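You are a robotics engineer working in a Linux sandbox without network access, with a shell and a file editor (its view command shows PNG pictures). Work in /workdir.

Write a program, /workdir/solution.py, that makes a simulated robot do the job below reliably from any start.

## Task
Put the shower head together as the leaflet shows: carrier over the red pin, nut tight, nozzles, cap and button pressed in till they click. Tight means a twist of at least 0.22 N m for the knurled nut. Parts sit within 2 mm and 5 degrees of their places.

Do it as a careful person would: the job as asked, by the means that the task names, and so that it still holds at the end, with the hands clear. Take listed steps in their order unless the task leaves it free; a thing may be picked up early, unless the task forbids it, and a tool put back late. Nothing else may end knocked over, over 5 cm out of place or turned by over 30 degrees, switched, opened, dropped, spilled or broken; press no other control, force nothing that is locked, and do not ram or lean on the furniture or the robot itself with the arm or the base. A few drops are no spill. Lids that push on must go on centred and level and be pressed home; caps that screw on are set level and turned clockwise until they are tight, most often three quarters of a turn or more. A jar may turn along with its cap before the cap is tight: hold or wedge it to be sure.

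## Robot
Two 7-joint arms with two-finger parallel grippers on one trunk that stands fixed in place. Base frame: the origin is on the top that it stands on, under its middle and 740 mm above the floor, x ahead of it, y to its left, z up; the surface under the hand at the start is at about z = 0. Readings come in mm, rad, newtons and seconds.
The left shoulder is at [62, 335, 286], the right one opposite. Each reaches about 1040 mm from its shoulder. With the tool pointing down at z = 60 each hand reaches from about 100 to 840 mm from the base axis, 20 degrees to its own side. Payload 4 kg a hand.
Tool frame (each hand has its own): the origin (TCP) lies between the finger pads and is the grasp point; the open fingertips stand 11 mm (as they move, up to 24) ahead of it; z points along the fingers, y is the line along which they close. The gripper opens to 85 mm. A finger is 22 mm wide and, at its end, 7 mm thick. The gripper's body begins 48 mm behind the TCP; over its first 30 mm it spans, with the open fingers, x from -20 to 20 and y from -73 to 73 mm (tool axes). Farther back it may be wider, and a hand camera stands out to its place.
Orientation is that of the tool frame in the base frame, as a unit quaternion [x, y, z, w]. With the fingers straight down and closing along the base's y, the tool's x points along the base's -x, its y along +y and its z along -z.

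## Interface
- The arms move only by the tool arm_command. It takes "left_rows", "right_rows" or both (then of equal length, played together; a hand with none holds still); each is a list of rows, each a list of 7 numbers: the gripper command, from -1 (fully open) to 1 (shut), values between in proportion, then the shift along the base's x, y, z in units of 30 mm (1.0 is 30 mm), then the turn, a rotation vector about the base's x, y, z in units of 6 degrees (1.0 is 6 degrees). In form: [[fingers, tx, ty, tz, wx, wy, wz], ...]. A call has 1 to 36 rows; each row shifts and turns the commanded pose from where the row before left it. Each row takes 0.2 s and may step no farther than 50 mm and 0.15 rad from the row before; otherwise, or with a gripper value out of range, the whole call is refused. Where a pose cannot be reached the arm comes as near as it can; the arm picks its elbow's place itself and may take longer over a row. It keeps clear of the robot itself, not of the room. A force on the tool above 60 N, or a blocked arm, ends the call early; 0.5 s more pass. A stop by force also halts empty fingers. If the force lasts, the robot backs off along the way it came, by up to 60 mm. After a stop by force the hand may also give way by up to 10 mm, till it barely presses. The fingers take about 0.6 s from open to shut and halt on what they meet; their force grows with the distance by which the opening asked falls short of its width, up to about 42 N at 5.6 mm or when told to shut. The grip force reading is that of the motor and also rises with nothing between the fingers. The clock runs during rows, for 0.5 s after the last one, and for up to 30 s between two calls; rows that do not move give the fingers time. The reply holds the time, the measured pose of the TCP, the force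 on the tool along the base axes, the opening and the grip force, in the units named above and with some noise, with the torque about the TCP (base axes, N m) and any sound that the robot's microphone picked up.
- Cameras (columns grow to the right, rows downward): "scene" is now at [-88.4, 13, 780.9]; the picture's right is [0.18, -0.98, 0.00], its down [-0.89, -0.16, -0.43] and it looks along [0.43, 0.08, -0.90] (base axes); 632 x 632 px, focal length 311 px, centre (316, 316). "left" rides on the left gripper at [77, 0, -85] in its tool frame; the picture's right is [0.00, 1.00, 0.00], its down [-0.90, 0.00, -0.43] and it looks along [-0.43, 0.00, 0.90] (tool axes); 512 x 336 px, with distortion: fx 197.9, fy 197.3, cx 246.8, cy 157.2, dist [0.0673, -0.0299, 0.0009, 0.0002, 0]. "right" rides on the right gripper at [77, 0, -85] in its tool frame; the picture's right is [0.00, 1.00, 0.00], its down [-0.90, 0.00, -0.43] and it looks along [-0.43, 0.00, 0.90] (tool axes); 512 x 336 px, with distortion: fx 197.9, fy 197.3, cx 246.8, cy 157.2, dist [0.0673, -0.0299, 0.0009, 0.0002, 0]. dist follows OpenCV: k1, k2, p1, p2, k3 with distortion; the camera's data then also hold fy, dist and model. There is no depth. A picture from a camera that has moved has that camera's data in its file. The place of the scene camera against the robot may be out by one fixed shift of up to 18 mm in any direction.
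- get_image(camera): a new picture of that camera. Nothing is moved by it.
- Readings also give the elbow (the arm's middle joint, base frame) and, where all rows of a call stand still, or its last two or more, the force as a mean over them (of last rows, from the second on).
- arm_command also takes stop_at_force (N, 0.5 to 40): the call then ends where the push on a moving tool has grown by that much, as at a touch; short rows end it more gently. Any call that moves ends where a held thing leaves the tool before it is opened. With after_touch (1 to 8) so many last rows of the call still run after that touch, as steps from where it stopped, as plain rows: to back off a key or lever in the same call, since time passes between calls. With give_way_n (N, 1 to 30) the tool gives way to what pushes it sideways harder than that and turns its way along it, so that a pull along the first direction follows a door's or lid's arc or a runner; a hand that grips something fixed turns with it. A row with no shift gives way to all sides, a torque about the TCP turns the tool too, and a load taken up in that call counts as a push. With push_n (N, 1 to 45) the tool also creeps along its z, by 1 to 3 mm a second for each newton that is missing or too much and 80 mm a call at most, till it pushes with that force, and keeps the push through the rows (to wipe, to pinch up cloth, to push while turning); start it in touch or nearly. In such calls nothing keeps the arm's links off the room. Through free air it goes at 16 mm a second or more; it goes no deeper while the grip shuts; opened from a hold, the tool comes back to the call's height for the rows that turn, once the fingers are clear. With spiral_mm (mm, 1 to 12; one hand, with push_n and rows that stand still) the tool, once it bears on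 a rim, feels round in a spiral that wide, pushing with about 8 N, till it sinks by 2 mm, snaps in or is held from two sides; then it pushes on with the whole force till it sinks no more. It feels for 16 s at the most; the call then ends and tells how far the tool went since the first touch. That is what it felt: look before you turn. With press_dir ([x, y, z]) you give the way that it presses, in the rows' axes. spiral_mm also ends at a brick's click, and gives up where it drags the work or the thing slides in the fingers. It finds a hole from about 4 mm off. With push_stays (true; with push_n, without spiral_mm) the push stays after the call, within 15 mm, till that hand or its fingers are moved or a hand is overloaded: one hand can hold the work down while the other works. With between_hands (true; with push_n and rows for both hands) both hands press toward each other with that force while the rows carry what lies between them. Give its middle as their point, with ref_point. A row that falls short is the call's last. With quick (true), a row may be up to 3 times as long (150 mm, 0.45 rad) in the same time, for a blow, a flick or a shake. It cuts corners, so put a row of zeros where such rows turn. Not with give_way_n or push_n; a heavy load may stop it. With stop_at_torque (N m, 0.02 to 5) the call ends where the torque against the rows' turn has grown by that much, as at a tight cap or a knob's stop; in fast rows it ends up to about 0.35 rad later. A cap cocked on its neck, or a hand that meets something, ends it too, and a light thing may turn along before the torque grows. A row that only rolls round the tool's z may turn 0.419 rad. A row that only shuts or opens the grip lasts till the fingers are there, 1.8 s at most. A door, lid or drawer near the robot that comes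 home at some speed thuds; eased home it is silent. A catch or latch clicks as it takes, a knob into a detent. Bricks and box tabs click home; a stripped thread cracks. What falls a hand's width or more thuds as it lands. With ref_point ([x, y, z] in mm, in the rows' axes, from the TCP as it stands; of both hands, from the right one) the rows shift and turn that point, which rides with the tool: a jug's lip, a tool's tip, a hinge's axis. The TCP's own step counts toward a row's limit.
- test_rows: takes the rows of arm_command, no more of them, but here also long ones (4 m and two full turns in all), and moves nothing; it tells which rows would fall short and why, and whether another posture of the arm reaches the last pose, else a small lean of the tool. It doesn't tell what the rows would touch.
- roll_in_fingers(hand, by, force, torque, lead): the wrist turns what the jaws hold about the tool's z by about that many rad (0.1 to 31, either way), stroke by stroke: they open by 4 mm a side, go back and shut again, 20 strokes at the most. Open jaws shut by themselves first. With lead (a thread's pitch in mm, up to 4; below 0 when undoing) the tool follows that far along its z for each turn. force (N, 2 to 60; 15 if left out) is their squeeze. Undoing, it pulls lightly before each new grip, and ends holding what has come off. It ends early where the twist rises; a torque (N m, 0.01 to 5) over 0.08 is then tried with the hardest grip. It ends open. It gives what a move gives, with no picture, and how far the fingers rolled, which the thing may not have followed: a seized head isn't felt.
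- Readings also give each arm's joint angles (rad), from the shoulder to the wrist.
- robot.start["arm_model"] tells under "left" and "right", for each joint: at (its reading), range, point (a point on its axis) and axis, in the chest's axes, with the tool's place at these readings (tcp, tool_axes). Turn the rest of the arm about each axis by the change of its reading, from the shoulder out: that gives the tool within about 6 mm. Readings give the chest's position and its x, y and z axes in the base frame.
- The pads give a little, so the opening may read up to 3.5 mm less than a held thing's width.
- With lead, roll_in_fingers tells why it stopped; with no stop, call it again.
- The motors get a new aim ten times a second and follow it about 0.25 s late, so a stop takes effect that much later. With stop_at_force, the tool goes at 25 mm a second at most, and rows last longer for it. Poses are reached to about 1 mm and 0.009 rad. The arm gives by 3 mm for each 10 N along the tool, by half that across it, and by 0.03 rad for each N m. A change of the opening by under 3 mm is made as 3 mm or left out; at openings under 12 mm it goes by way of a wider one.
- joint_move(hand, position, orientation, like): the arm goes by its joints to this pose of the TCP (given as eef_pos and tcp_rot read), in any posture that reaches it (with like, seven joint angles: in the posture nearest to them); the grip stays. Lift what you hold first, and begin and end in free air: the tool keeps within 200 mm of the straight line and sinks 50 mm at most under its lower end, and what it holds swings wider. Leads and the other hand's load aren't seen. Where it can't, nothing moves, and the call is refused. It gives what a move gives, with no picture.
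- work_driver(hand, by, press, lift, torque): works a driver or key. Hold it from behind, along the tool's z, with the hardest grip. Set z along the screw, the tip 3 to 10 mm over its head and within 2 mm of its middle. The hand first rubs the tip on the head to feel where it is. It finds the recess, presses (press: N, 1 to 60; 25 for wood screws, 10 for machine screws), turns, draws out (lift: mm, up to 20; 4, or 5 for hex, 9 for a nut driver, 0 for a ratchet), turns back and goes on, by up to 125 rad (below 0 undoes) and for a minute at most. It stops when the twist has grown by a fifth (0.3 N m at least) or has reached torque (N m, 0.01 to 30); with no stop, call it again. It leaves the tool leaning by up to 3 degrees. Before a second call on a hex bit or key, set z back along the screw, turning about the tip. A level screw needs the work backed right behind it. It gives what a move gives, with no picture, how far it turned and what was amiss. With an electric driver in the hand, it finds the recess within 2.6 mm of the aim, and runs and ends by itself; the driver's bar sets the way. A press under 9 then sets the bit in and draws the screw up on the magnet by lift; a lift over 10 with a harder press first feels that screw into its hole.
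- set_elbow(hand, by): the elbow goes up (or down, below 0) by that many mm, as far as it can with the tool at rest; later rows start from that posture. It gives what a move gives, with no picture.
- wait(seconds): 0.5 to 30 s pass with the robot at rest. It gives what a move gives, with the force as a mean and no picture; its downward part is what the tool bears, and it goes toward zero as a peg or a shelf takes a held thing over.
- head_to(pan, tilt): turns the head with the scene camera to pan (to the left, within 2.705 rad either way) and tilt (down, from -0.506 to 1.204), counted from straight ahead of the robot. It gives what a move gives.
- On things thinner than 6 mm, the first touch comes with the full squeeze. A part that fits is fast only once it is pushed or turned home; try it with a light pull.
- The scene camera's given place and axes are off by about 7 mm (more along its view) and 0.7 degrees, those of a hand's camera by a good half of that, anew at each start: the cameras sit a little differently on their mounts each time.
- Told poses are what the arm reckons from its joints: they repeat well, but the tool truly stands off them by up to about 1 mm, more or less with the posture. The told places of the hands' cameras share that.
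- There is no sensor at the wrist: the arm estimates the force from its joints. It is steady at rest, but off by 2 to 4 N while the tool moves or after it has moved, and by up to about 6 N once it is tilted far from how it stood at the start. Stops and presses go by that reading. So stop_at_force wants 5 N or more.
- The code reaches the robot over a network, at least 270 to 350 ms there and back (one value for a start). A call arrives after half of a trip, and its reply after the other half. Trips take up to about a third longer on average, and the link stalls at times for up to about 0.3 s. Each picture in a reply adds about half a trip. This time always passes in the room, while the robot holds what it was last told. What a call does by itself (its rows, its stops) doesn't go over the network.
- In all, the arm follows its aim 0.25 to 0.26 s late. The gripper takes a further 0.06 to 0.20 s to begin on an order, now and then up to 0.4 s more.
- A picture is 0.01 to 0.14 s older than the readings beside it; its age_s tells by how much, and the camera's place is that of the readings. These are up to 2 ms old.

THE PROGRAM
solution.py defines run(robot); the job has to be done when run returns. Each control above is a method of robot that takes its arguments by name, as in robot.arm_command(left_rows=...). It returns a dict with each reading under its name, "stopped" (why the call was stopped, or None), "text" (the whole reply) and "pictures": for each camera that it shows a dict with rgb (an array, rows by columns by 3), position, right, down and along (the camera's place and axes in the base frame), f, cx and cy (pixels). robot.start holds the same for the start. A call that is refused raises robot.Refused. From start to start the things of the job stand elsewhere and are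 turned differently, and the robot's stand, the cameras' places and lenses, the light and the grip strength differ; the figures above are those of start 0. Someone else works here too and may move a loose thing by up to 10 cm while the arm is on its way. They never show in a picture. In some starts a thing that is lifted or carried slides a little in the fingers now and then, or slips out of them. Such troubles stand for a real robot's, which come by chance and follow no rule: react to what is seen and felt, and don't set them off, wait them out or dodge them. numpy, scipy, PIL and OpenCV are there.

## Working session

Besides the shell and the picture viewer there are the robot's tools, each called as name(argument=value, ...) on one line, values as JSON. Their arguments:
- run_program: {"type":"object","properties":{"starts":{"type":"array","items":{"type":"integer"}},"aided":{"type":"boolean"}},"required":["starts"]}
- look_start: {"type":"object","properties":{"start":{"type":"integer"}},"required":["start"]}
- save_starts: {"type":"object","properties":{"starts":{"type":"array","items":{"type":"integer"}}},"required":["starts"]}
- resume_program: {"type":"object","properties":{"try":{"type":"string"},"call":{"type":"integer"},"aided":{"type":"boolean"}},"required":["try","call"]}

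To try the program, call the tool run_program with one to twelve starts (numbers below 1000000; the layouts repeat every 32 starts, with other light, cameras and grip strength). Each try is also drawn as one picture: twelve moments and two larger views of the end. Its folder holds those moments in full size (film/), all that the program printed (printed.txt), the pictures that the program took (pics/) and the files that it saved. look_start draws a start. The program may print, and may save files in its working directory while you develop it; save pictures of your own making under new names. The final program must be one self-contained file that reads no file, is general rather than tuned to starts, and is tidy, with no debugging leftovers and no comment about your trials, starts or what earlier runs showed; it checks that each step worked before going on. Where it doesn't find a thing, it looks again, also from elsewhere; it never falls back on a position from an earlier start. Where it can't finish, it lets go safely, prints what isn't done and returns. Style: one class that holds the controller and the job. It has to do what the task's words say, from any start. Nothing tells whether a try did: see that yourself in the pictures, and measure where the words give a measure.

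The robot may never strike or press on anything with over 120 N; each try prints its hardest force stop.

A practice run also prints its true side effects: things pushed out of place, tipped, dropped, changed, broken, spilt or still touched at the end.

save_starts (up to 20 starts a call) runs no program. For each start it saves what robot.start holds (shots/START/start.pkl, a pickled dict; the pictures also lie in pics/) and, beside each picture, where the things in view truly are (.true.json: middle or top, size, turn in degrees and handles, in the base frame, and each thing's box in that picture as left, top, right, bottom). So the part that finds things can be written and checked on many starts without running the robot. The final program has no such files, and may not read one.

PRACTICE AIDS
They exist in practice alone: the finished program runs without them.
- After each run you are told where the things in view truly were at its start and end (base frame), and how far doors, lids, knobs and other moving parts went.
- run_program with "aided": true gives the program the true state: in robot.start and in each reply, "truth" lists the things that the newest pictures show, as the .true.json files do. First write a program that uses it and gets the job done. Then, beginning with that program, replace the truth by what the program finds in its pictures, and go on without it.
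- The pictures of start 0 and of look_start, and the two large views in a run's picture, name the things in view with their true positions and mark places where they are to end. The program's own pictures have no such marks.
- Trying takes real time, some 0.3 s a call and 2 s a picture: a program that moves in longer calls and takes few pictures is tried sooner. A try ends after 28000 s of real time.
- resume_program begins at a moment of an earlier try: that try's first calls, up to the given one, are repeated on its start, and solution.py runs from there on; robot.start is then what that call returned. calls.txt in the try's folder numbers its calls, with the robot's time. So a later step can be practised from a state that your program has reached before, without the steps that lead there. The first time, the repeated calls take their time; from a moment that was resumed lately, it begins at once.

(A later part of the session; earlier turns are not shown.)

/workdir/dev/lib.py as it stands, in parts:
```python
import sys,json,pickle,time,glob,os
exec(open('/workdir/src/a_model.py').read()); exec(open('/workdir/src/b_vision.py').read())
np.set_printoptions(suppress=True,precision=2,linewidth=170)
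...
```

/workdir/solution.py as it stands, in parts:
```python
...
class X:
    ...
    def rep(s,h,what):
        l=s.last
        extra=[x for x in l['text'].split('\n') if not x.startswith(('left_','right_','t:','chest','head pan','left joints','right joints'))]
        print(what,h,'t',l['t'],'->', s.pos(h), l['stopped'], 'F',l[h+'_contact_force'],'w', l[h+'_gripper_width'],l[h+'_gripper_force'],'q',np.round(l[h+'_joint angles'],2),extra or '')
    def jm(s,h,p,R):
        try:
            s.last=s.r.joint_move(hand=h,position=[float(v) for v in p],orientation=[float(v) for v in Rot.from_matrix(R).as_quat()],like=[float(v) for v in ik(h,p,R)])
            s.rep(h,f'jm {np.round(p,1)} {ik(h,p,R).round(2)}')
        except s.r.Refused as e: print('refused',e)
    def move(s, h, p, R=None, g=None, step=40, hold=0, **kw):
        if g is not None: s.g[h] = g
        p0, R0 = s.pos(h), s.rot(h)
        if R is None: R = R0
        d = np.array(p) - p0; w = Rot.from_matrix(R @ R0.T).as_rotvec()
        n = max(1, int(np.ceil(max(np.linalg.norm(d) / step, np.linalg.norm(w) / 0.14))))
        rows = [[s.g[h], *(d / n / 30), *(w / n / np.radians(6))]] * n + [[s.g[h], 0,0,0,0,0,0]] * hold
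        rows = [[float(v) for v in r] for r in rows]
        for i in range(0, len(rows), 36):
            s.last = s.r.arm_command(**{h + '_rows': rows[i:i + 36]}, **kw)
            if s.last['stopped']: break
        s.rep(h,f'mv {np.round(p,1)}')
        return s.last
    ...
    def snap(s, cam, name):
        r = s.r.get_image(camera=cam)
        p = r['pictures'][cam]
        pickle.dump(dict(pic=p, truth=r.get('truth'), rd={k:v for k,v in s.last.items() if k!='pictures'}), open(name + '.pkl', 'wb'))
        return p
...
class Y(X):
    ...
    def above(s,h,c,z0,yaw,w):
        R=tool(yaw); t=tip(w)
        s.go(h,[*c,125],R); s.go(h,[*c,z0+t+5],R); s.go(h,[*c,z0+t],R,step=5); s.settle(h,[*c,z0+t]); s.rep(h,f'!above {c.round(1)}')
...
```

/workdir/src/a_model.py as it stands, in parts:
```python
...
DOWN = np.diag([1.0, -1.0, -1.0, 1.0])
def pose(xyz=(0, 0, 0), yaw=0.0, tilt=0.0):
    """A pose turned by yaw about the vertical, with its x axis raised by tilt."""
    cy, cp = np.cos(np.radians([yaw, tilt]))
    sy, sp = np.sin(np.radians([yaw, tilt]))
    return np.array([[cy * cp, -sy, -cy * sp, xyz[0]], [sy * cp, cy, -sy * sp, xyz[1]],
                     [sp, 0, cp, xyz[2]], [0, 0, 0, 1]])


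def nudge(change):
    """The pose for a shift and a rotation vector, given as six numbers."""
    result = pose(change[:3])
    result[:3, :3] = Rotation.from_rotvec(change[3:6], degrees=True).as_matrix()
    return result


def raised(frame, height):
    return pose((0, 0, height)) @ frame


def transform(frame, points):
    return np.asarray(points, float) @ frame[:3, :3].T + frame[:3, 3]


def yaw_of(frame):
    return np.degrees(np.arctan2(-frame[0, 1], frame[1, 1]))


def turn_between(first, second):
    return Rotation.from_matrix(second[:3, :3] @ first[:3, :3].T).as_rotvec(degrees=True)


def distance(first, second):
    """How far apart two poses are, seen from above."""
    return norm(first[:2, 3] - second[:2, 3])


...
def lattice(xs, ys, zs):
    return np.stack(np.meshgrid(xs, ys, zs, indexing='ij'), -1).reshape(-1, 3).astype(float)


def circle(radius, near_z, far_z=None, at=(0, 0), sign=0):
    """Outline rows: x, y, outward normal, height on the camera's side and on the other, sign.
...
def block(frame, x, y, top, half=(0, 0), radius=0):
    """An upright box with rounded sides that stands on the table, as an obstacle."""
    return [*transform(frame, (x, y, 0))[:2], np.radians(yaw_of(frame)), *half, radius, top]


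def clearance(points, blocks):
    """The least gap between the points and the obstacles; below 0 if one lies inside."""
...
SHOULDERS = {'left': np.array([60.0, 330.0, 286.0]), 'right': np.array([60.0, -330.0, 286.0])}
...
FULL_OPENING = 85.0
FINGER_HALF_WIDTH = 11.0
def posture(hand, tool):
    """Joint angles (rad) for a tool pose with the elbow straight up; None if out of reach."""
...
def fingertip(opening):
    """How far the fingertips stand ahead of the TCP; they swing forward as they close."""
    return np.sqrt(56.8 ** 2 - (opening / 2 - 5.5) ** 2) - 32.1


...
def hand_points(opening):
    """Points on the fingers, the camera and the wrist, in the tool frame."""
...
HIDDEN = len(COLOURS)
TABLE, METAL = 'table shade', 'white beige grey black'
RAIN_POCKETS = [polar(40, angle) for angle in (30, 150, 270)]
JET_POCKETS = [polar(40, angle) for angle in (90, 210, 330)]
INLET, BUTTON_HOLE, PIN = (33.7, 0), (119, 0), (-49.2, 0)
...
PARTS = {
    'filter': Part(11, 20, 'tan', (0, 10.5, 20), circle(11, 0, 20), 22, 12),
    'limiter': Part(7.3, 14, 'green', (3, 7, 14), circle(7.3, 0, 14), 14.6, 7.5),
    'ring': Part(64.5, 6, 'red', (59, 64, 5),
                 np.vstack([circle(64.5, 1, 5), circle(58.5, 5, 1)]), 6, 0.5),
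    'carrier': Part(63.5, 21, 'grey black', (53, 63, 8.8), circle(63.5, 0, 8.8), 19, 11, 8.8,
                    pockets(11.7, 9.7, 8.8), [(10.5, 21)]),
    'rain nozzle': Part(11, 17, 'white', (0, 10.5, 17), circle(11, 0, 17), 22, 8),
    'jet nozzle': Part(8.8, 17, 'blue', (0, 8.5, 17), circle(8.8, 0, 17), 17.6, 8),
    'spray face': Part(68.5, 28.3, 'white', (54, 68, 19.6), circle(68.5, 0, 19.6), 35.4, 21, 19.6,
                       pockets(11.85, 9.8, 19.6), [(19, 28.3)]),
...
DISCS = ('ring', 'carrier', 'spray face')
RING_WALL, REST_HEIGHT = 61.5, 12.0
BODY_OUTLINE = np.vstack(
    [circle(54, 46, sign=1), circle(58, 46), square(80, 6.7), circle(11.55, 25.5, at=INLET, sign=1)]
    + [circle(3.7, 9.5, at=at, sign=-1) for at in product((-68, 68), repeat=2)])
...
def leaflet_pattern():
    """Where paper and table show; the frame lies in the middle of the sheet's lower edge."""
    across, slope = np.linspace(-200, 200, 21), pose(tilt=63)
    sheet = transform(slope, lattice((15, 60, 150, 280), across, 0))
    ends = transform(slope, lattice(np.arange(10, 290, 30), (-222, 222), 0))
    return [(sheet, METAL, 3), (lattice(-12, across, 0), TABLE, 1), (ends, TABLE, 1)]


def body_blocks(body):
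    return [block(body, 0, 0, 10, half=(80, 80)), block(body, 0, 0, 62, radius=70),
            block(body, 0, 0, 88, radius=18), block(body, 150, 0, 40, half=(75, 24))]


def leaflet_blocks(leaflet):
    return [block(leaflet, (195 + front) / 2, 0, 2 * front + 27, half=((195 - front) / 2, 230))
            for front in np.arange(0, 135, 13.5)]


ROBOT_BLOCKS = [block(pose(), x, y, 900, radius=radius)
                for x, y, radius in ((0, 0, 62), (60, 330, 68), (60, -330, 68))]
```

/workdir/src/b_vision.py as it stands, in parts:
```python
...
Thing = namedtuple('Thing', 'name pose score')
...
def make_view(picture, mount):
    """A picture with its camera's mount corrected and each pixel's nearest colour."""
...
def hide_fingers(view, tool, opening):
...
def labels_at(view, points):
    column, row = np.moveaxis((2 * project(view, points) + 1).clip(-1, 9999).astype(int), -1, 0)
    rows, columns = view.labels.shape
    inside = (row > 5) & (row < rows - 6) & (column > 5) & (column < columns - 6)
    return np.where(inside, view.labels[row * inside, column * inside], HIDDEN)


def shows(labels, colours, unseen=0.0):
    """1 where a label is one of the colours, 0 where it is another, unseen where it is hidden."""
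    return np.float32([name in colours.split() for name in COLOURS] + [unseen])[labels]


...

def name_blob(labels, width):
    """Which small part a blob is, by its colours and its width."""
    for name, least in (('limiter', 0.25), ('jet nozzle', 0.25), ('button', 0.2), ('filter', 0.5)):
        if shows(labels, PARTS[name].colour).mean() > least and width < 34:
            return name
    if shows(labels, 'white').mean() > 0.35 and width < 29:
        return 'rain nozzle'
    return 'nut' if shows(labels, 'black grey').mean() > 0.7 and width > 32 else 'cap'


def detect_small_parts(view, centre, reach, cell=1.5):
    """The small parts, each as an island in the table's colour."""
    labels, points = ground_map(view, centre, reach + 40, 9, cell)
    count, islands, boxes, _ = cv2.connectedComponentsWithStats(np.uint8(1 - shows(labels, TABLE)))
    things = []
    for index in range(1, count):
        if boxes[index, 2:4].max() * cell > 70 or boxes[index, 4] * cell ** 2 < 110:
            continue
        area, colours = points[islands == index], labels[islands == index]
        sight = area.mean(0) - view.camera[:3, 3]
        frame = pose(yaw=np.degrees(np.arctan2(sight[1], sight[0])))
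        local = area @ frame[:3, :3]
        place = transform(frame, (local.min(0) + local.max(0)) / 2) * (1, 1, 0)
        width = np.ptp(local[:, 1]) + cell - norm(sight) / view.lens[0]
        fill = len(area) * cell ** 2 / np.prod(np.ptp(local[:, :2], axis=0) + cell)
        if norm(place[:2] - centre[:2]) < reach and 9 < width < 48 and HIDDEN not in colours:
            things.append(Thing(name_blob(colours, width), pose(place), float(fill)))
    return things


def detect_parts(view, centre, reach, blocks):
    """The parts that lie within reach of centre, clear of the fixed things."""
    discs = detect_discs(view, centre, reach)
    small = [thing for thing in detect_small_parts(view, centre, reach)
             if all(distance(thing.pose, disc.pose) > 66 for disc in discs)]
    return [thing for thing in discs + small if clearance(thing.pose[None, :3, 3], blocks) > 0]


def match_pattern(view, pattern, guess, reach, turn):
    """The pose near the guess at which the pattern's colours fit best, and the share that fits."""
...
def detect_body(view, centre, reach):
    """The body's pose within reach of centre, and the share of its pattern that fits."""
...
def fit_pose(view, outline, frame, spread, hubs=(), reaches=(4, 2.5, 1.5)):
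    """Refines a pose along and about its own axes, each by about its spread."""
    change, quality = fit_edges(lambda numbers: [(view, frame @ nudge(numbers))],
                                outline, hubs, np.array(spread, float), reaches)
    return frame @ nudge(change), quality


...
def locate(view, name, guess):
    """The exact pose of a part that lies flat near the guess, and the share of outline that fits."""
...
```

```bash
cd /workdir && df -h . | tail -1 && python3 - <<'E'
s=open('src/b_vision.py').read()
s=s.replace('''def name_blob(labels, width):
    """Which small part a blob is, by its colours and its width."""''','''def name_blob(labels, width, pixel):
    """Which small part a blob is, by its colours and its width; blur narrows a dark one."""''')
s=s.replace("""    return 'nut' if shows(labels, 'black grey').mean() > 0.7 and width > 32 else 'cap'""","""    dark = shows(labels, 'black grey').mean() > 0.8
    return 'nut' if dark and width + 2.5 * pixel > 32 else 'cap'""")
s=s.replace("""        width = np.ptp(local[:, 1]) + cell - norm(sight) / view.lens[0]
""","""        pixel = norm(sight) / view.lens[0]
        width = np.ptp(local[:, 1]) + cell - pixel
""").replace("name_blob(colours, width)","name_blob(colours, width, pixel)").replace("9 < width < 48","8 < width < 48")
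open('src/b_vision.py','w').write(s)
E
cat > src/c_job.py <<'E'
# ---------------------------------------------------------------------------------- the job

# place: where the part's underside ends, on the body or on the carrier; yaws: how it may be
# turned there; entry: how far above its place it can first meet a rim; clicks: a push fit
Step = namedtuple('Step', 'name place yaws entry clicks on_carrier', defaults=(False, False))
ANY_YAW = range(0, 360, 15)


def nozzle_step(name, pocket):
    angle = np.degrees(np.arctan2(pocket[1], pocket[0]))
    return Step(name, (*pocket[:2], 2.3), (angle - 90, angle + 90), 6.5, True, True)


STEPS = [Step('filter', (*INLET, 16), (0, 180), 9.5),
         Step('limiter', (*INLET, 31), (0, 180), 5),
         Step('ring', (0, 0, 40), ANY_YAW, 6),
         Step('carrier', (0, 0, 46), (0,), 27),
         *(nozzle_step('rain nozzle', pocket) for pocket in RAIN_POCKETS),
         *(nozzle_step('jet nozzle', pocket) for pocket in JET_POCKETS),
         Step('spray face', (0, 0, -6), (0, 120, 240), 17, on_carrier=True),
         Step('nut', (0, 0, 68), ANY_YAW, 5),
         Step('cap', (0, 0, 73), ANY_YAW, 7, True),
         Step('button', (*BUTTON_HOLE, 30.6), ANY_YAW, 7, True)]

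HOVER = 135.0
TILTS = (0, 8, -8, 15, -15, 22, -22, 30, -30, 38, 46, 54, 61, 68)
COLLAR_TOP = 46.0
THREAD_PITCH, NUT_TORQUE = 1.25, 0.35


def hover_over(tool):
    """The tool drawn back along its fingers till it passes over everything on the table."""
    return tool @ pose((0, 0, -np.clip((HOVER - tool[2, 3]) / -tool[2, 2], 0, 175)))


def grasp_pose(thing, yaw, tilt, side):
    """The tool's pose for a grip on a part; a leaning finger holds it near its lower corner."""
    part = PARTS[thing.name]
    corner = FINGER_HALF_WIDTH * np.clip(tilt / 45, -1, 1)
    overhang = (FINGER_HALF_WIDTH - abs(corner)) * np.sin(np.radians(abs(tilt)))
    height = min(part.grip_z, part.floor + 3) if tilt else part.grip_z
    return (pose(thing.pose[:3, 3] + (0, 0, height + overhang), yaw, tilt) @ DOWN
            @ pose((corner, side * RING_WALL, -fingertip(part.width))))


def lean_of(tool):
    return np.degrees(np.arccos(np.clip(-tool[2, 2], -1, 1)))


class ShowerHeadJob:
    """Controls the robot and does the job. A step that goes wrong raises RuntimeError."""

    def __init__(self, robot):
        self.robot = robot
        self.state = robot.start
        self.hand = 'left'
        self.opening = dict.fromkeys(SHOULDERS, FULL_OPENING)
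        self.mount = {camera: np.zeros(6) for camera in ('scene', *SHOULDERS)}
        self.body = {}
        self.carrier = pose((0, 0, COLLAR_TOP))
        self.fixtures = []
        self.rests = []
        self.things = []
        self.held = None
        self.hold = None
        self.clicked = False

    # ------------------------------------------------------------------------------ motion

    def call(self, control, **arguments):
        self.state = getattr(self.robot, control)(**arguments)
        self.clicked |= any(line.startswith('heard') and ('snap' in line or 'click' in line)
                            for line in self.state['text'].splitlines())

    def reading(self, name):
        return self.state[f'{self.hand}_{name}']

    def tool(self):
        frame = pose(self.reading('eef_pos'))
        frame[:3, :3] = Rotation.from_quat(self.reading('tcp_rot')).as_matrix()
        return frame

    def play(self, steps, **options):
        """Runs rows, each a shift and a rotation vector, with the working hand."""
        fingers = 1 - 2 * self.opening[self.hand] / FULL_OPENING
        rows = [[fingers, *(np.divide(step, (30, 30, 30, 6, 6, 6)).tolist())] for step in steps]
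        self.call('arm_command', **{f'{self.hand}_rows': rows}, **options)

    def shift(self, way, turn=(0, 0, 0), stride=35, **options):
        count = int(np.clip(np.ceil(max(norm(way) / stride, norm(turn) / 7)), 1, 36))
        self.play([np.append(way, turn) / count] * count, **options)

    def move(self, target, **options):
        """Goes straight to a pose; tells whether the tool got there."""
        tool = self.tool()
        self.shift(target[:3, 3] - tool[:3, 3], turn_between(tool, target), **options)
        return norm(self.tool()[:3, 3] - target[:3, 3]) < 4 and not self.state['stopped']

    def settle(self, target):
        """Goes to a pose and takes out what the joints' friction leaves over."""
        for _ in range(4):
            if not self.move(target, stride=12):
                return False
            if (norm(self.tool()[:3, 3] - target[:3, 3]) < 0.3
                    and norm(turn_between(self.tool(), target)) < 0.25):
                break
        return True

    def travel(self, target):
        """Goes by the joints, through free air, to a pose; tells whether the tool got there."""
        angles = posture(self.hand, target)
        if angles is None:
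            return False
        try:
            self.call('joint_move', hand=self.hand, position=target[:3, 3].tolist(),
                      orientation=Rotation.from_matrix(target[:3, :3]).as_quat().tolist(),
                      like=angles.tolist())
        except self.robot.Refused:
            return False
        return norm(self.tool()[:3, 3] - target[:3, 3]) < 6

    def set_fingers(self, opening):
        if opening != self.opening[self.hand]:
            self.opening[self.hand] = opening
            self.play([np.zeros(6)])

    def rise(self):
        """Lifts the tool straight out of the work, then back to the height for travel."""
        if self.tool()[2, 3] < HOVER - 5:
            self.shift((0, 0, min(25, HOVER - self.tool()[2, 3])), stride=9)
            self.move(hover_over(self.tool()))

    def park(self):
        self.rise()
        high = pose((500, SHOULDERS[self.hand][1], 600), tilt=40) @ DOWN
        if norm(self.tool()[:3, 3] - high[:3, 3]) > 10 and not self.travel(high):
            self.move(pose((420, SHOULDERS[self.hand][1] / 2, 400), yaw_of(self.tool())) @ DOWN)
            if not self.travel(high):
                raise RuntimeError(f'the {self.hand} arm cannot get out of the way')

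    def use(self, hand):
        if hand != self.hand:
            self.park()
            self.hand = hand

    # ------------------------------------------------------------------------------ looking

    def look(self, camera=None):
        camera = camera or self.hand
        picture = self.robot.get_image(camera=camera)['pictures'][camera]
        view = make_view(picture, self.mount[camera])
        if camera == self.hand:
            hide_fingers(view, self.tool(), self.reading('gripper_width'))
        return view

    def take_stock(self, view, centre=None, reach=None):
        """Brings the list of loose parts up to date with a picture; gives those seen in it."""
        if centre is None:
            centre, reach = view.camera[:3, 3], 1.15 * view.camera[2, 3]
        seen = detect_parts(view, centre, reach, self.fixtures + ROBOT_BLOCKS)

        def outdated(thing):
            part = PARTS[thing.name]
            spots = transform(thing.pose, circle(part.radius * 0.9, part.band[2])[:, [0, 1, 4]])
            gone = (shows(labels_at(view, spots), TABLE).mean() > 0.9
                    and norm(thing.pose[:2, 3] - centre[:2]) < reach - 25)
            return gone or any(distance(thing.pose, other.pose) < 22
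                               or thing.name == other.name and 'nozzle' not in thing.name
                               and thing.name != 'cap' for other in seen)

        self.things = [thing for thing in self.things if not outdated(thing)] + seen
        return seen

    def survey(self):
        """Finds the body, calibrates the cameras on it, then finds the leaflet and the parts."""
        for self.hand in SHOULDERS:
            self.shift((0, 0, max(380 - self.tool()[2, 3], 0)))
        for self.hand in SHOULDERS:
            self.park()
        scene, rough = self.find_body()
        views = []
        for hand in reversed(SHOULDERS):
            self.use(hand)
            views.append(self.calibrate(rough))
            rough = self.body[hand] if hand == 'right' else rough
            if hand == 'right':
                error = rough[:3, 3] - detect_body(scene, rough[:3, 3], 80)[0][:3, 3]
                self.mount['scene'][:3] = error @ scene.camera[:3, :3]
                scene = scene._replace(camera=scene.camera @ nudge(self.mount['scene']))
        leaflet, _ = match_pattern(scene, leaflet_pattern(), rough @ pose((265, 0, 0)), (70, 250), 18)
        self.fixtures = body_blocks(rough) + leaflet_blocks(leaflet)
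        self.take_stock(scene, rough[:3, 3], 650)
        for view in views:
            self.take_stock(view)

    def find_body(self):
        pan, tilt = 0.0, 1.0
        for turn in (None, 0.0, 0.6, -0.6):
            if turn is not None:
                self.call('head_to', pan=pan + turn, tilt=tilt)
            scene = self.look('scene')
            body, fit = detect_body(scene, (500, 0), 500)
            if fit > 0.6:
                return scene, body
        raise RuntimeError('the body was not found')

    def calibrate(self, rough):
        """Measures the hand camera's mount and the body's pose from views all round the body."""
        centre = rough[:3, 3]
        away = centre - SHOULDERS[self.hand]
        heading = np.degrees(np.arctan2(away[1], away[0]))
        self.set_fingers(FULL_OPENING)
        views, guesses = [], []
        for turn, back, side, z in ((0, 35, 0, 215), (-130, 40, 0, 125), (-65, 10, 30, 150),
                                    (0, 45, 0, 115), (65, 10, -30, 150), (130, 40, 0, 125)):
            if self.travel(pose(centre, heading + turn) @ pose((-back, side, z)) @ DOWN):
                views.append(self.look())
                guesses.append(detect_body(views[-1], centre, 60))
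                centre = max(guesses, key=lambda guess: guess[1])[0][:3, 3]
        if len(views) < 4:
            raise RuntimeError(f'the {self.hand} hand cannot look at the body')
        body = max(guesses, key=lambda guess: guess[1])[0]
        body[:3, 3] = np.median([guess[0][:3, 3] for guess in guesses], axis=0)

        def scene(numbers):
            frame = body @ pose((*numbers[6:8], 0), numbers[8])
            return [(view._replace(camera=view.camera @ nudge(numbers)), frame) for view in views]

        numbers, quality = fit_edges(scene, BODY_OUTLINE, [(70, 40)],
                                     np.array([8, 8, 8, 1, 1, 1, 8, 8, 3.0]),
                                     (10, 7, 5, 3, 2, 1.5))
        if quality < 0.5:
            raise RuntimeError(f'the {self.hand} camera cannot be calibrated on the body')
        self.mount[self.hand] = numbers[:6]
        view, self.body[self.hand] = scene(numbers)[0]
        return view

    def find(self, name):
        """A loose part of that name; if none is known, looks for one from further places."""
        def known():
            return [thing for thing in self.things if thing.name == name]

        if not known():
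            self.park()
            self.take_stock(self.look('scene'), self.body[self.hand][:3, 3], 650)
        body = self.body[self.hand]
        for y, x in product((-250, 0, 250, -450, 450), (80, -120)):
            if known():
                break
            spot = transform(body, (x, y, 0))
            for hand in sorted(SHOULDERS, key=lambda hand: hand != self.hand):
                if self.look_down_on(hand, spot):
                    break
        if not known():
            raise RuntimeError(f'no {name} was found')
        return max(known(), key=lambda thing: thing.score - distance(thing.pose, self.tool()) / 2000)

    def look_down_on(self, hand, spot):
        """Takes stock from high over a spot; tells whether the hand could get there."""
        away = spot - SHOULDERS[hand]
        heading = np.degrees(np.arctan2(away[1], away[0]))
        for tilt in (15, 0, 30, 45):
            tool = pose(spot, heading, tilt) @ DOWN @ pose((-30, 0, -300))
            if posture(hand, tool) is not None and clearance(
                    transform(tool, hand_points(FULL_OPENING)), self.fixtures + ROBOT_BLOCKS) > 20:
                self.use(hand)
                self.set_fingers(FULL_OPENING)
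                if self.travel(tool):
                    self.take_stock(self.look())
                    return True
        return False

    # ------------------------------------------------------------------------------ planning

    def obstacles(self, but=None):
        loose = [block(thing.pose, 0, 0, thing.pose[2, 3] + PARTS[thing.name].height,
                       radius=PARTS[thing.name].radius) for thing in self.things if thing is not but]
        rests = [] if but is not None and but.name == 'ring' else self.rests
        return self.fixtures + ROBOT_BLOCKS + rests + loose

    def pose_cost(self, hand, tool, points, blocks):
        """How awkward it is to come down to a pose; infinite if the arm cannot."""
        way = (tool, raised(tool, 25), hover_over(raised(tool, 25)))
        postures = []
        for frame in way:
            postures.append(posture(hand, frame))
            if postures[-1] is None:
                return np.inf
        gap = clearance(np.vstack([transform(frame, points) for frame in way[::2]]), blocks)
        if gap < 1:
            return np.inf
        angles = postures[0]
        return 3 * max(12 - gap, 0) + abs(angles[6]) + 4 * abs(angles[4]) + 20 * max(0.7 - angles[3], 0)

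    def seat(self, hand, step, yaw=0):
        carrier = self.carrier if step.on_carrier else pose()
        return self.body[hand] @ carrier @ pose(step.place, yaw)

    def plan_seat(self, hand, step, hold):
        """The cost and the pose of the handiest way to set a held part in its place."""
        body = self.body[hand]
        blocks = self.fixtures[len(body_blocks(body)):] + ROBOT_BLOCKS
        if step.name == 'ring':
            blocks = blocks + [block(body, *PIN, 56, radius=12)]
        points = hand_points(PARTS[step.name].width + 4)
        seats = [self.seat(hand, step, yaw) for yaw in step.yaws]
        return min(((self.pose_cost(hand, seat @ inv(hold), points, blocks), seat) for seat in seats),
                   key=lambda option: option[0])

    def plan_grasp(self, thing, step, barred):
        """The best grip on a part: its key, its hand, the tool's pose and the part's in it."""
        points, blocks = hand_points(PARTS[thing.name].width + 13), self.obstacles(but=thing)
        options = []
        for tilt in TILTS:
            penalty = 28 + abs(tilt) if tilt else 0
            if options and min(option[0] for option in options) < penalty:
                break
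            for hand, yaw, side in product(SHOULDERS, ANY_YAW, (-1, 1) if step.name == 'ring' else (0,)):
                tool = grasp_pose(thing, yaw, tilt, side)
                cost = penalty + self.pose_cost(hand, tool, points, blocks)
                cost += 6 if hand != self.hand else min(norm(turn_between(self.tool(), tool)) / 10, 2)
                if cost < np.inf and (hand, yaw, tilt, side) not in barred:
                    options.append((cost, (hand, yaw, tilt, side), tool))
        for _, key, tool in sorted(options, key=lambda option: option[0]):
            hand, yaw, tilt, _ = key
            frame = thing.pose if len(PARTS[thing.name].holes) else pose(thing.pose[:3, 3], yaw)
            hold = inv(tool) @ frame
            if tilt and step.name != 'ring' or self.plan_seat(hand, step, hold)[0] < np.inf:
                return key, tool, hold
        self.things.remove(thing) if any(thing is other for other in self.things) else None
        raise RuntimeError(f'the {thing.name} cannot be reached')

    # ------------------------------------------------------------------------------ handling

    def forget(self, thing):
        self.things = [other for other in self.things if other is not thing]

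    def pick(self, step):
        """Finds a part, looks at it closely, grips it and lifts it."""
        part, thing, barred, view = PARTS[step.name], self.find(step.name), set(), None
        for _ in range(12):
            key, tool, hold = self.plan_grasp(thing, step, barred)
            hover = hover_over(raised(tool, 25))
            if (view is not None and key[0] == self.hand and distance(self.tool(), hover) < 30
                    and norm(turn_between(self.tool(), hover)) < 20):
                if self.move(raised(tool, 25)):
                    break
                barred.add(key)
                self.rise()
                view = None
                continue
            self.use(key[0])
            self.set_fingers(part.width + 13)
            if not self.travel(hover):
                barred.add(key)
                continue
            view = self.look()
            seen = [other for other in self.take_stock(view) if other.name == step.name]
            if not seen:
                self.forget(thing)
                thing, view = self.find(step.name), None
                continue
            nearest = min(seen, key=lambda other: distance(other.pose, thing.pose))
            self.forget(nearest)
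            thing = nearest._replace(pose=locate(view, step.name, nearest.pose)[0])
            self.things.append(thing)
        else:
            raise RuntimeError(f'the hand did not get to the {step.name}')
        if step.name == 'ring':
            self.rests = [block(thing.pose, 0, 0, REST_HEIGHT, radius=76)]
        self.settle(raised(tool, 18))
        if not self.move(raised(tool, 2), stop_at_force=14) or not self.settle(tool):
            raise RuntimeError(f'the fingers met something beside the {step.name}')
        self.set_fingers(0)
        if abs(self.reading('gripper_width') - part.width) > 3.5:
            raise RuntimeError(f'the fingers did not get the {step.name}')
        self.forget(thing)
        self.held, self.hold = step.name, hold
        self.hold[:3, 3] += tool[:3, :3].T @ (tool[:3, 3] - self.tool()[:3, 3]) * (1, 0, 1)
        self.rise()
        self.check_hold()

    def check_hold(self):
        """Measures how the part lies in the fingers."""
        part = PARTS[self.held]
        if self.reading('gripper_width') < part.width - 3.5:
            self.held = None
            raise RuntimeError('the part slipped out of the fingers')
        view, tool = self.look(), self.tool()
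        pads = pose((0, 0, fingertip(part.width) - 3))
        spread = {'ring': (3, 2, 2, 3, 3, 0), 'carrier': (2, 0.5, 1, 1, 2, 2),
                  'spray face': (2, 0.5, 1, 1, 2, 2)}.get(self.held, (2, 0, 0, 0, 0, 0))
        outline = np.vstack([part.rim, *part.holes])

        def moved(numbers):
            return pads @ nudge(numbers) @ inv(pads) @ self.hold

        numbers, quality = fit_edges(lambda numbers: [(view, tool @ moved(numbers))], outline,
                                     part.hubs, np.array(spread, float), (5, 3, 2, 1.5))
        self.hold = moved(numbers)

    def release(self):
        self.set_fingers(PARTS[self.held].width + 6)
        self.held = None

    def put_down(self):
        """Stands the held part on a free piece of table where a hand can take it from above."""
        name, body = self.held, self.body[self.hand]
        part, scene, blocks = PARTS[name], self.look('scene'), self.obstacles()
        area = np.vstack([circle(radius, 0)[:, [0, 1, 4]] for radius in (10, part.radius + 25)])
        points, options = hand_points(part.width + 13), []
        for spot in transform(body, lattice(np.arange(-240, 241, 30), np.arange(-420, 421, 30), 0)):
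            gap = clearance(spot[None], blocks) - part.radius
            away = spot - SHOULDERS[self.hand]
            if gap < 20 or not 300 < norm(away[:2]) < 680 or shows(
                    labels_at(scene, area + spot), TABLE).mean() < 0.98:
                continue
            heading = np.degrees(np.arctan2(away[1], away[0])) - yaw_of(inv(self.hold))
            for turn in (0, -25, 25, -60, 60, 120, -120):
                tool = pose(spot, heading + turn) @ inv(self.hold)
                cost = self.pose_cost(self.hand, tool, points, blocks) + max(60 - gap, 0) / 2
                options.append((cost + distance(tool, self.tool()) / 100, spot, tool))
        for cost, spot, tool in sorted(options, key=lambda option: option[0])[:8]:
            if cost < np.inf and self.travel(hover_over(raised(tool, 25))):
                self.move(raised(tool, 25))
                self.move(raised(tool, 8), stride=10)
                self.move(raised(tool, -0.5), stop_at_force=10)
                self.things.append(Thing(name, self.tool() @ self.hold, 2.0))
                self.things[-1].pose[:] = pose(spot, yaw_of(self.things[-1].pose))
                self.set_fingers(part.width + 13)
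                self.held = None
                self.rise()
                return
        raise RuntimeError(f'there is no room to put the {name} down')

    def height_over(self, seat):
        return (self.tool() @ self.hold)[2, 3] - seat[2, 3]

    def push(self, force, **options):
        self.play([np.zeros(6)] * (2 if options else 8), push_n=force, **options)

    def insert(self, step):
        """Carries the held part over its place, sets it in and lets go of it."""
        part = PARTS[step.name]
        cost, seat = self.plan_seat(self.hand, step, self.hold)
        if cost == np.inf or not self.travel(hover_over(raised(seat @ inv(self.hold), 25))):
            raise RuntimeError(f'the hand cannot bring the {step.name} to its place')
        self.move(raised(seat @ inv(self.hold), step.entry + 9))
        self.check_hold()
        target = seat @ inv(self.hold)
        if not self.settle(raised(target, step.entry + 2.5)):
            raise RuntimeError(f'the {step.name} met something over its place')
        self.clicked = False
        if step.name == 'ring':
            lowest = transform(target, hand_points(part.width))[:, 2].min()
            self.settle(raised(target, COLLAR_TOP + 0.2 - lowest))
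        elif step.name == 'nut':
            self.screw_on(seat)
        else:
            self.shift((0, 0, -step.entry - 3), stop_at_force=11)
            if step.clicks and not self.clicked or self.height_over(seat) > 1.2:
                self.push(25 if step.clicks else 12, spiral_mm=3)
            if self.height_over(seat) > step.entry - 2.5:
                raise RuntimeError(f'the {step.name} did not go into its place')
        if self.held:
            self.release()
        if step.clicks and not self.clicked:
            self.press(step, seat)
        self.rise()
        self.check_seat(step, seat)

    def press(self, step, seat):
        """Presses a part home with the shut fingertips."""
        top = pose(seat[:3, 3] + (0, 0, PARTS[step.name].height + fingertip(0)), yaw_of(self.tool())) @ DOWN
        self.shift((0, 0, top[2, 3] + step.entry + 6 - self.tool()[2, 3]), stride=9)
        self.set_fingers(0)
        self.settle(raised(top, step.entry + 3))
        self.move(top, stop_at_force=11)
        for force in (28, 42):
            if not self.clicked:
                self.push(force)
        if not self.clicked and self.tool()[2, 3] - top[2, 3] > 0.7:
            raise RuntimeError(f'the {step.name} did not click')

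    def screw_on(self, seat):
        """Sets the nut on the stud and turns it till it is tight."""
        self.shift((0, 0, -4.5), stop_at_force=10)
        for _ in range(3):
            self.call('roll_in_fingers', hand=self.hand, by=30, force=30, torque=NUT_TORQUE,
                      lead=THREAD_PITCH)
            self.opening[self.hand] = self.reading('gripper_width')
            if 'twist' in (self.state['stopped'] or ''):
                break
        self.held = None

    def check_seat(self, step, seat):
        """Looks whether the part has stayed in its place."""
        part, view = PARTS[step.name], self.look()
        inner, outer, z = part.band
        spots = transform(seat, circle((inner + 2 * outer) / 3, z)[:, [0, 1, 4]])
        labels = labels_at(view, spots)
        share = shows(labels[labels != HIDDEN], part.colour).mean()
        if step.name in DISCS:
            frame, quality = fit_pose(view, np.vstack([part.rim, *part.holes]), seat,
                                      (2, 2, 0, 0, 0, 3), part.hubs)
            if step.name == 'carrier':
                self.carrier = inv(self.body[self.hand]) @ frame

    def recover(self):
        self.rise()
        if self.held:
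            self.put_down()

    def do_step(self, step):
        for _ in range(5):
            try:
                self.pick(step)
                if step.name != 'ring' and lean_of(self.tool()) > 4:
                    self.put_down()
                    continue
                self.insert(step)
                return
            except RuntimeError as trouble:
                print(f'{step.name}: {trouble}')
                self.recover()
        raise RuntimeError(f'the {step.name} could not be fitted')

    def run(self):
        remaining = list(STEPS)
        try:
            self.survey()
            while remaining:
                self.do_step(remaining[0])
                remaining.pop(0)
            print('The shower head is put together.')
        except (RuntimeError, self.robot.Refused) as trouble:
            print(f'Stopped: {trouble}. Not done:', ', '.join(step.name for step in remaining))
        self.park()


def run(robot):
    ShowerHeadJob(robot).run()
E
cat > dev/wrap.py <<'E'


# ==== development wrapper (not part of the final program)
import pickle as _pk, time as _tm, traceback as _tb
np.set_printoptions(suppress=True, precision=1, linewidth=200)
_LOG = []; _VIEWS = []; _J = [None]; _N = [0]
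def _log(*a):
    _LOG.append(' '.join(str(x) for x in a))
_print = print
def print(*a):
    _log('PRINT', *a); _print(f'[{_J[0].state["t"]:.0f}s c{_N[0]}]', *a)
def _p6(T): return np.r_[T[:3, 3], yaw_of(T), np.degrees(np.arccos(np.clip(abs(T[2, 2]), 0, 1)))]
class _Robot:
    def __init__(s, r): s._r = r; s.start = r.start; s.Refused = r.Refused
    def __getattr__(s, name):
        def f(**kw):
            j = _J[0]; h = j.hand; _N[0] += 1
            try: out = getattr(s._r, name)(**kw)
            except s.Refused as e:
                _log(f'  c{_N[0]} {name} REFUSED', str(e)[:200]); raise
            if name == 'get_image':
                cam = kw['camera']; p = out['pictures'][cam]
                _VIEWS.append(dict(n=_N[0], cam=cam, pic={k: v for k, v in p.items() if k != 'rgb'}, png=cv2.imencode('.png', np.asarray(p['rgb']))[1], tool=j.tool(), w=j.reading('gripper_width'), mount=j.mount[cam].copy(), held=j.held, hold=None if j.hold is None else j.hold.copy(), body=j.body.get(h), by=_tb.extract_stack()[-3 if 0 else -1].name, stack=[x.name for x in _tb.extract_stack()[-8:]], truth=out.get('truth')))
                _log(f'  c{_N[0]} look {cam} #{len(_VIEWS) - 1}')
                return out
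            if name == 'test_rows':
                _log(f'  c{_N[0]} test_rows', {k: v for k, v in out.items() if k != 'pictures'}); return out
            extra = [x[:160] for x in out['text'].split('\n') if not x.startswith(('left_', 'right_', 't:', 'chest', 'head pan', 'left joints', 'right joints', 'stopped in', 'stops so'))]
            opt = {k: v for k, v in kw.items() if not k.endswith('_rows') and k not in ('hand', 'position', 'orientation', 'like')}
            T = pose(out[h + '_eef_pos']); T[:3, :3] = Rotation.from_quat(out[h + '_tcp_rot']).as_matrix()
            _log(f'  c{_N[0]} {out["t"]:.0f}s {h[0]} {name[:5]}', opt or '', _p6(T), 'F', np.array(out[h + '_contact_force']).round().astype(int), 'w', out[h + '_gripper_width'], ('q %s' % np.array(out[h + '_joint angles'])) if name != 'arm_command' else '', ('STOP ' + out['stopped'][:80]) if out['stopped'] else '', extra or '')
            return out
        return f
def _trace(name):
    orig = getattr(ShowerHeadJob, name)
    def f(self, *a, **k):
        _log(name, *[getattr(x, 'name', '') for x in a[:1]])
        return orig(self, *a, **k)
    setattr(ShowerHeadJob, name, f)
for _n in ('do_step', 'pick', 'insert', 'put_down', 'press', 'park', 'check_hold', 'check_seat', 'recover', 'calibrate', 'look_down_on', 'screw_on', *EXTRA_TRACE):
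    if hasattr(ShowerHeadJob, _n): _trace(_n)
_fit = fit_edges
def fit_edges(scene, outline, hubs, spread, reaches):
    n, q = _fit(scene, outline, hubs, spread, reaches); _log('    fit', np.array2string(n, precision=2), f'q{q:.2f}'); return n, q
_ts = ShowerHeadJob.take_stock
def _take(self, *a, **k):
    r = _ts(self, *a, **k); _log('    seen', ' '.join(f'{t.name[:4]}({t.pose[0, 3]:.0f},{t.pose[1, 3]:.0f})' for t in r), 'known', len(self.things)); return r
ShowerHeadJob.take_stock = _take
_ho = ShowerHeadJob.height_over
def _hov(self, *a):
    r = _ho(self, *a); _log(f'    height_over {r:.2f}'); return r
ShowerHeadJob.height_over = _hov
def run(robot):
    j = ShowerHeadJob(_Robot(robot)); _J[0] = j; t0 = _tm.process_time()
    try:
        MAIN(j)
    finally:
        _print(f'sim {j.state["t"]:.0f}s calls {_N[0]} pics {len(_VIEWS)} cpu {_tm.process_time() - t0:.0f}s')
        open('log.txt', 'w').write('\n'.join(_LOG) + '\n'); _pk.dump(_VIEWS, open('views.pkl', 'wb'))
E
cat > dev/build.sh <<'E'
#!/bin/bash
# build.sh [final | extra.py]
cd /workdir
cat src/a_model.py src/b_vision.py src/c_job.py > solution.py
if [ "$1" != final ]; then
  printf '\n\nEXTRA_TRACE = ()\ndef MAIN(job): job.run()\n' >> solution.py
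  [ -n "$1" ] && cat $1 >> solution.py
  cat dev/wrap.py >> solution.py
fi
python3 -c "import ast;ast.parse(open('solution.py').read())"; python3 -m pyflakes solution.py 2>/dev/null | head
E
chmod +x dev/build.sh; dev/build.sh; python3 -c "import solution"
```

```text
/dev/vda        252G  1.6G   80G   2% /
```

run_program(starts=[0])

```text
start 0: the program ran to its end; ended at 852 s after 490 calls; force stops 0; side effects: none; picture: runs/013_start0/film.png
truly, at the start (base frame, mm): water filter middle [384.0, -270.0, 10.0], turned -49.0 degrees; flow limiter middle [270.0, -103.0, 7.0], turned 26.0 degrees; sealing ring middle [440.0, 237.0, 15.0], turned -98.0 degrees; nozzle carrier middle [249.0, 245.0, 11.0], turned -66.0 degrees; spray face middle [470.0, 471.0, 14.0], turned 128.0 degrees; rain nozzle middle [243.0, -210.0, 9.0], turned -140.0 degrees; jet nozzle middle [319.0, -226.0, 9.0], turned -35.0 degrees; rain nozzle middle [173.0, -164.0, 9.0], turned -17.0 degrees; jet nozzle middle [440.0, -53.0, 9.0], turned 141.0 degrees; rain nozzle middle [144.0, -272.0, 9.0], turned -161.0 degrees; jet nozzle middle [263.0, -314.0, 9.0], turned -26.0 degrees; knurled nut middle [323.0, -137.0, 6.0], turned -74.0 degrees; trim cap middle [499.0, -74.0, 7.0], turned 164.0 degrees; mode button middle [149.0, 92.0, 8.0], turned 76.0 degrees; leaflet middle [674.0, -58.0, 133.0], turned -82.0 degrees; ring rest middle [440.0, 237.0, 6.0], turned -98.0 degrees
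truly, at the end (base frame, mm): nozzle carrier middle [315.0, 50.0, 57.0], turned -90.0 degrees; spray face middle [315.0, 51.0, 54.0], turned 30.0 degrees; rain nozzle middle [281.0, 71.0, 58.0], turned 161.0 degrees; jet nozzle middle [281.0, 31.0, 58.0], turned -93.0 degrees; rain nozzle middle [350.0, 70.0, 58.0], turned -3.0 degrees; jet nozzle middle [316.0, 90.0, 58.0], turned 142.0 degrees; rain nozzle middle [315.0, 10.0, 58.0], turned -118.0 degrees; jet nozzle middle [350.0, 30.0, 58.0], turned -85.0 degrees; knurled nut middle [315.0, 50.0, 74.0], turned -52.0 degrees; trim cap middle [315.0, 50.0, 81.0], turned 179.0 degrees; mode button middle [433.0, 50.0, 40.0], turned 49.0 degrees
[842s c489] The shower head is put together.
sim 852s calls 490 pics 72 cpu 18s
```

View /workdir/runs/013_start0/film.png

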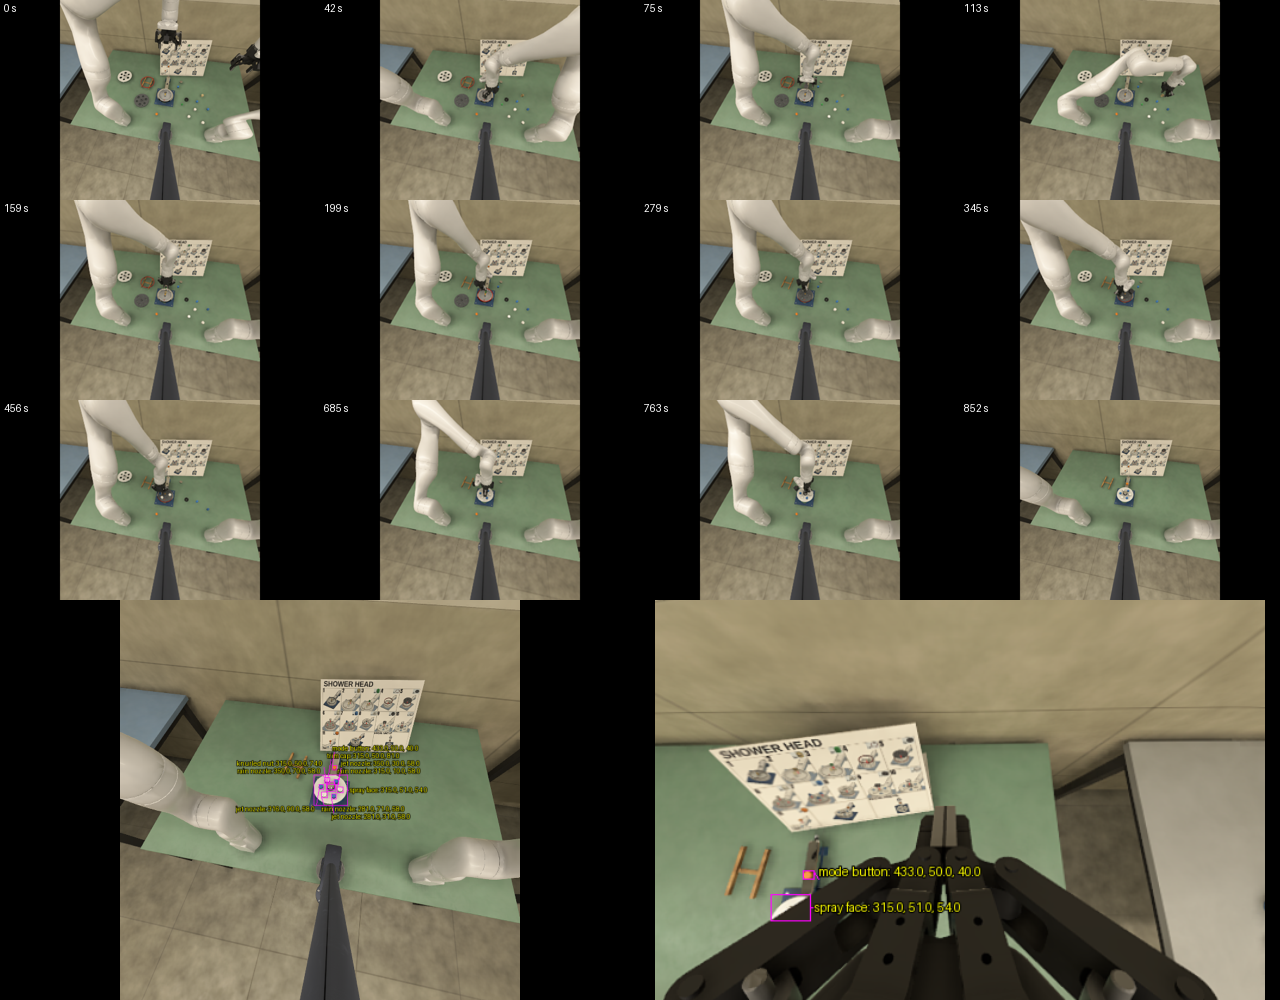

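```bash
cd /workdir; ls runs/013_start0 runs/013_start0/film; L=runs/013_start0/log.txt; grep -E "^do_step|fit|height_over|heard|STOP|REFUSED|push_n|roll|press|PRINT|out of reach" $L | cut -c1-210 | tr -s ' '
```

```text
runs/013_start0:
calls.txt
film
film.png
log.txt
pics
printed.txt
solution.py
views.pkl

runs/013_start0/film:
00_0s.png
01_42s.png
02_75s.png
03_113s.png
04_159s.png
05_199s.png
06_279s.png
07_345s.png
08_456s.png
09_685s.png
10_763s.png
11_852s.png
 fit [ 3.41 3.76 -7.02 -0.17 -0.34 0.09 0.15 -0.63 0.21] q0.97
 fit [-0.11 2.87 9.34 -0.48 0.57 -0.47 1.2 1.83 0.16] q0.96
do_step filter
 fit [ 0.7 -1.36 0. 0. 0. 0. ] q0.96
 fit [0.02 0. 0. 0. 0. 0. ] q1.00
 fit [-0.21 0. 0. 0. 0. 0. ] q0.82
 height_over 0.00
 height_over 0.00
do_step limiter
 fit [-0.95 -0.35 0. 0. 0. 0. ] q0.75
 fit [0.49 0. 0. 0. 0. 0. ] q0.92
 fit [-0.46 0. 0. 0. 0. 0. ] q1.00
 height_over -0.20
 height_over -0.20
do_step ring
 fit [-0.63 -0.81 0. 0. 0. 0. ] q0.87
 fit [-0.1 -0.13 -0.24 -0.38 -0.31 0. ] q0.91
 fit [ 0.04 -0.44 -0.56 -0.01 0.24 0. ] q0.92
 fit [-0.32 -0.57 0. 0. 0. 3.78] q0.84
do_step carrier
 fit [-1.78 -0.8 0. 0. 0. 0. ] q0.85
 fit [0.83 0.3 0. 0. 0. 0.22] q0.91
 fit [-0. -0.72 -0.43 -0.66 0.09 0.04] q0.89
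 fit [ 0.04 0.34 -0.3 0.1 0.2 0.04] q0.90
 height_over 0.93
 height_over 0.93
 fit [-0.77 -0.16 0. 0. 0. -0.04] q0.95
do_step rain nozzle
 fit [ 0.09 -1.6 0. 0. 0. 0. ] q0.76
 fit [0.48 0. 0. 0. 0. 0. ] q0.47
 fit [-1.18 0. 0. 0. 0. 0. ] q0.59
 c176 293s l arm_c {'push_n': 25, 'spiral_mm': 3} [351.1 70.2 81.9 120.3 1.4] F [-2 2 0] w 21.6 STOP stopped in row 2 (left hand): it sank and bears again, or is held from two sides ['the left tool went
 height_over 0.72
do_step rain nozzle
 fit [ 0.89 -1.51 0. 0. 0. 0. ] q0.64
 fit [-0.06 0. 0. 0. 0. 0. ] q0.76
 fit [-0.96 0. 0. 0. 0. 0. ] q0.71
 c206 339s l arm_c {'push_n': 25, 'spiral_mm': 3} [279.6 70.9 82. 60.7 1.8] F [ 2 -2 2] w 21.6 STOP stopped in row 2 (left hand): it sank and bears again, or is held from two sides ['the left tool went
 height_over 0.88
do_step rain nozzle
 fit [2.78 0.85 0. 0. 0. 0. ] q0.84
 fit [-0.88 0. 0. 0. 0. 0. ] q0.53
 fit [ 0.03 -1.45 0. 0. 0. 0. ] q0.72
 fit [-0.82 0. 0. 0. 0. 0. ] q0.76
 fit [0.71 0. 0. 0. 0. 0. ] q0.65
 c259 412s l arm_c {'stop_at_force': 11} [ 314. 10. 81.8 -179.9 0.1] F [ 2 -1 2] w 22.0 STOP stopped in row 1 (left hand): the force on the tool changed by as much as was as ['heard: snap']
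 height_over 0.40
 height_over 0.40
do_step jet nozzle
 fit [ 0.6 -0.42 0. 0. 0. 0. ] q1.00
 fit [0.96 0. 0. 0. 0. 0. ] q0.50
 fit [-1.16 0. 0. 0. 0. 0. ] q0.71
 c288 447s l arm_c {'stop_at_force': 11} [ 315.6 89.9 83.4 -179.9 0.4] F [ 2 -1 1] w 17.6 STOP stopped in row 1 (left hand): the force on the tool changed by as much as was as 
 c289 456s l arm_c {'push_n': 25, 'spiral_mm': 3} [ 316.4 91.5 82. -179.9 2. ] F [0 1 2] w 17.6 STOP stopped in row 2 (left hand): it sank and bears again, or is held from two sides ['the left tool we
 height_over 0.85
do_step jet nozzle
 fit [ 1.12 -0.34 0. 0. 0. 0. ] q1.00
 fit [-0.15 0. 0. 0. 0. 0. ] q0.93
 fit [0.17 0. 0. 0. 0. 0. ] q0.54
 c318 494s l arm_c {'stop_at_force': 11} [280.1 28.4 87.8 120.2 0.3] F [2 0 3] w 17.6 STOP stopped in row 1 (left hand): the force on the tool changed by as much as was as 
 c319 499s l arm_c {'push_n': 25, 'spiral_mm': 3} [279.7 29.2 82.3 120.1 0.1] F [1 0 2] w 17.6 STOP stopped in row 2 (left hand): it sank and bears again, or is held from two sides ['the left tool went si
 height_over 0.90
do_step jet nozzle
 fit [ 0.7 -0.43 0. 0. 0. 0. ] q0.91
 fit [0.11 0. 0. 0. 0. 0. ] q0.67
 fit [-0.17 0. 0. 0. 0. 0. ] q0.75
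 c349 547s l arm_c {'push_n': 25, 'spiral_mm': 3} [351.5 29.7 82.1 60.6 1.3] F [-1 2 0] w 17.6 STOP stopped in row 2 (left hand): it sank and bears again, or is held from two sides ['the left tool went
 height_over 0.71
do_step spray face
 fit [ 0.11 -0.12 0. 0. 0. 0. ] q1.00
 fit [0.03 0.01 0. 0. 0. 0.03] q1.00
 fit [ 0.03 0.33 0.45 -0.65 -0.2 0.35] q0.75
 fit [-0.14 0.33 -0.35 0.12 -0.16 0.12] q0.95
 height_over 0.30
 height_over 0.30
 fit [ 0.6 0.06 0. 0. 0. -0.29] q0.79
do_step nut
 fit [ 0.23 -0.55 0. 0. 0. 0. ] q1.00
 fit [0.26 0. 0. 0. 0. 0. ] q0.88
 fit [-0.28 0. 0. 0. 0. 0. ] q0.80
 c408 685s l roll_ {'by': 30, 'force': 30, 'torque': 0.35, 'lead': 1.25} [314.9 49.9 95.9 -85.1 0.6] F [1 0 1] w 53.6 q [ 0.1 0.8 -1.2 2. 1. 1. 2.9] ['fingers rolled: 16.406', 'strokes: 6']
 c409 712s l roll_ {'by': 30, 'force': 30, 'torque': 0.35, 'lead': 1.25} [314.9 49.8 96.1 7.5 0.7] F [ 1 1 -1] w 53.6 q [ 0.3 0.6 -0.8 2. 0.7 0.8 1.5] STOP the twist at the wrist rose to the torqu
do_step cap
 fit [-1.07 -0.07 0. 0. 0. 0. ] q0.93
 fit [0.14 0. 0. 0. 0. 0. ] q0.76
 fit [-0.97 0. 0. 0. 0. 0. ] q0.81
 c437 749s l arm_c {'stop_at_force': 11} [315.3 49.1 107.4 135.4 0. ] F [-1 2 1] w 30.0 STOP stopped in row 1 (left hand): the force on the tool changed by as much as was as 
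 c438 752s l arm_c {'push_n': 25, 'spiral_mm': 3} [315.1 49.4 104. 135.1 0.1] F [-1 2 4] w 30.0 STOP stopped in row 2 (left hand): it sank and bears again, or is held from two sides ['the left tool went
 height_over 1.70
press cap
 c447 770s l arm_c {'push_n': 28} [313.9 49.6 111.8 -45.4 0.2] F [-2 6 27] w 0.0 ['heard: snap']
do_step button
 fit [-0.32 -0.75 0. 0. 0. 0. ] q0.42
 fit [2.57 0. 0. 0. 0. 0. ] q0.93
 fit [-0.79 0. 0. 0. 0. 0. ] q1.00
 c477 823s r arm_c {'push_n': 25, 'spiral_mm': 3} [ 430.3 48.1 62.6 -134.7 1.8] F [0 1 2] w 20.8 STOP stopped in row 2 (right hand): it sank and bears again, or is held from two side ['the right tool w
 height_over 3.27
press button
 c486 840s r arm_c {'push_n': 28} [432.2 50.9 71. 45.4 0.2] F [-6 -6 28] w 0.0 ['heard: snap']
PRINT The shower head is put together.
```

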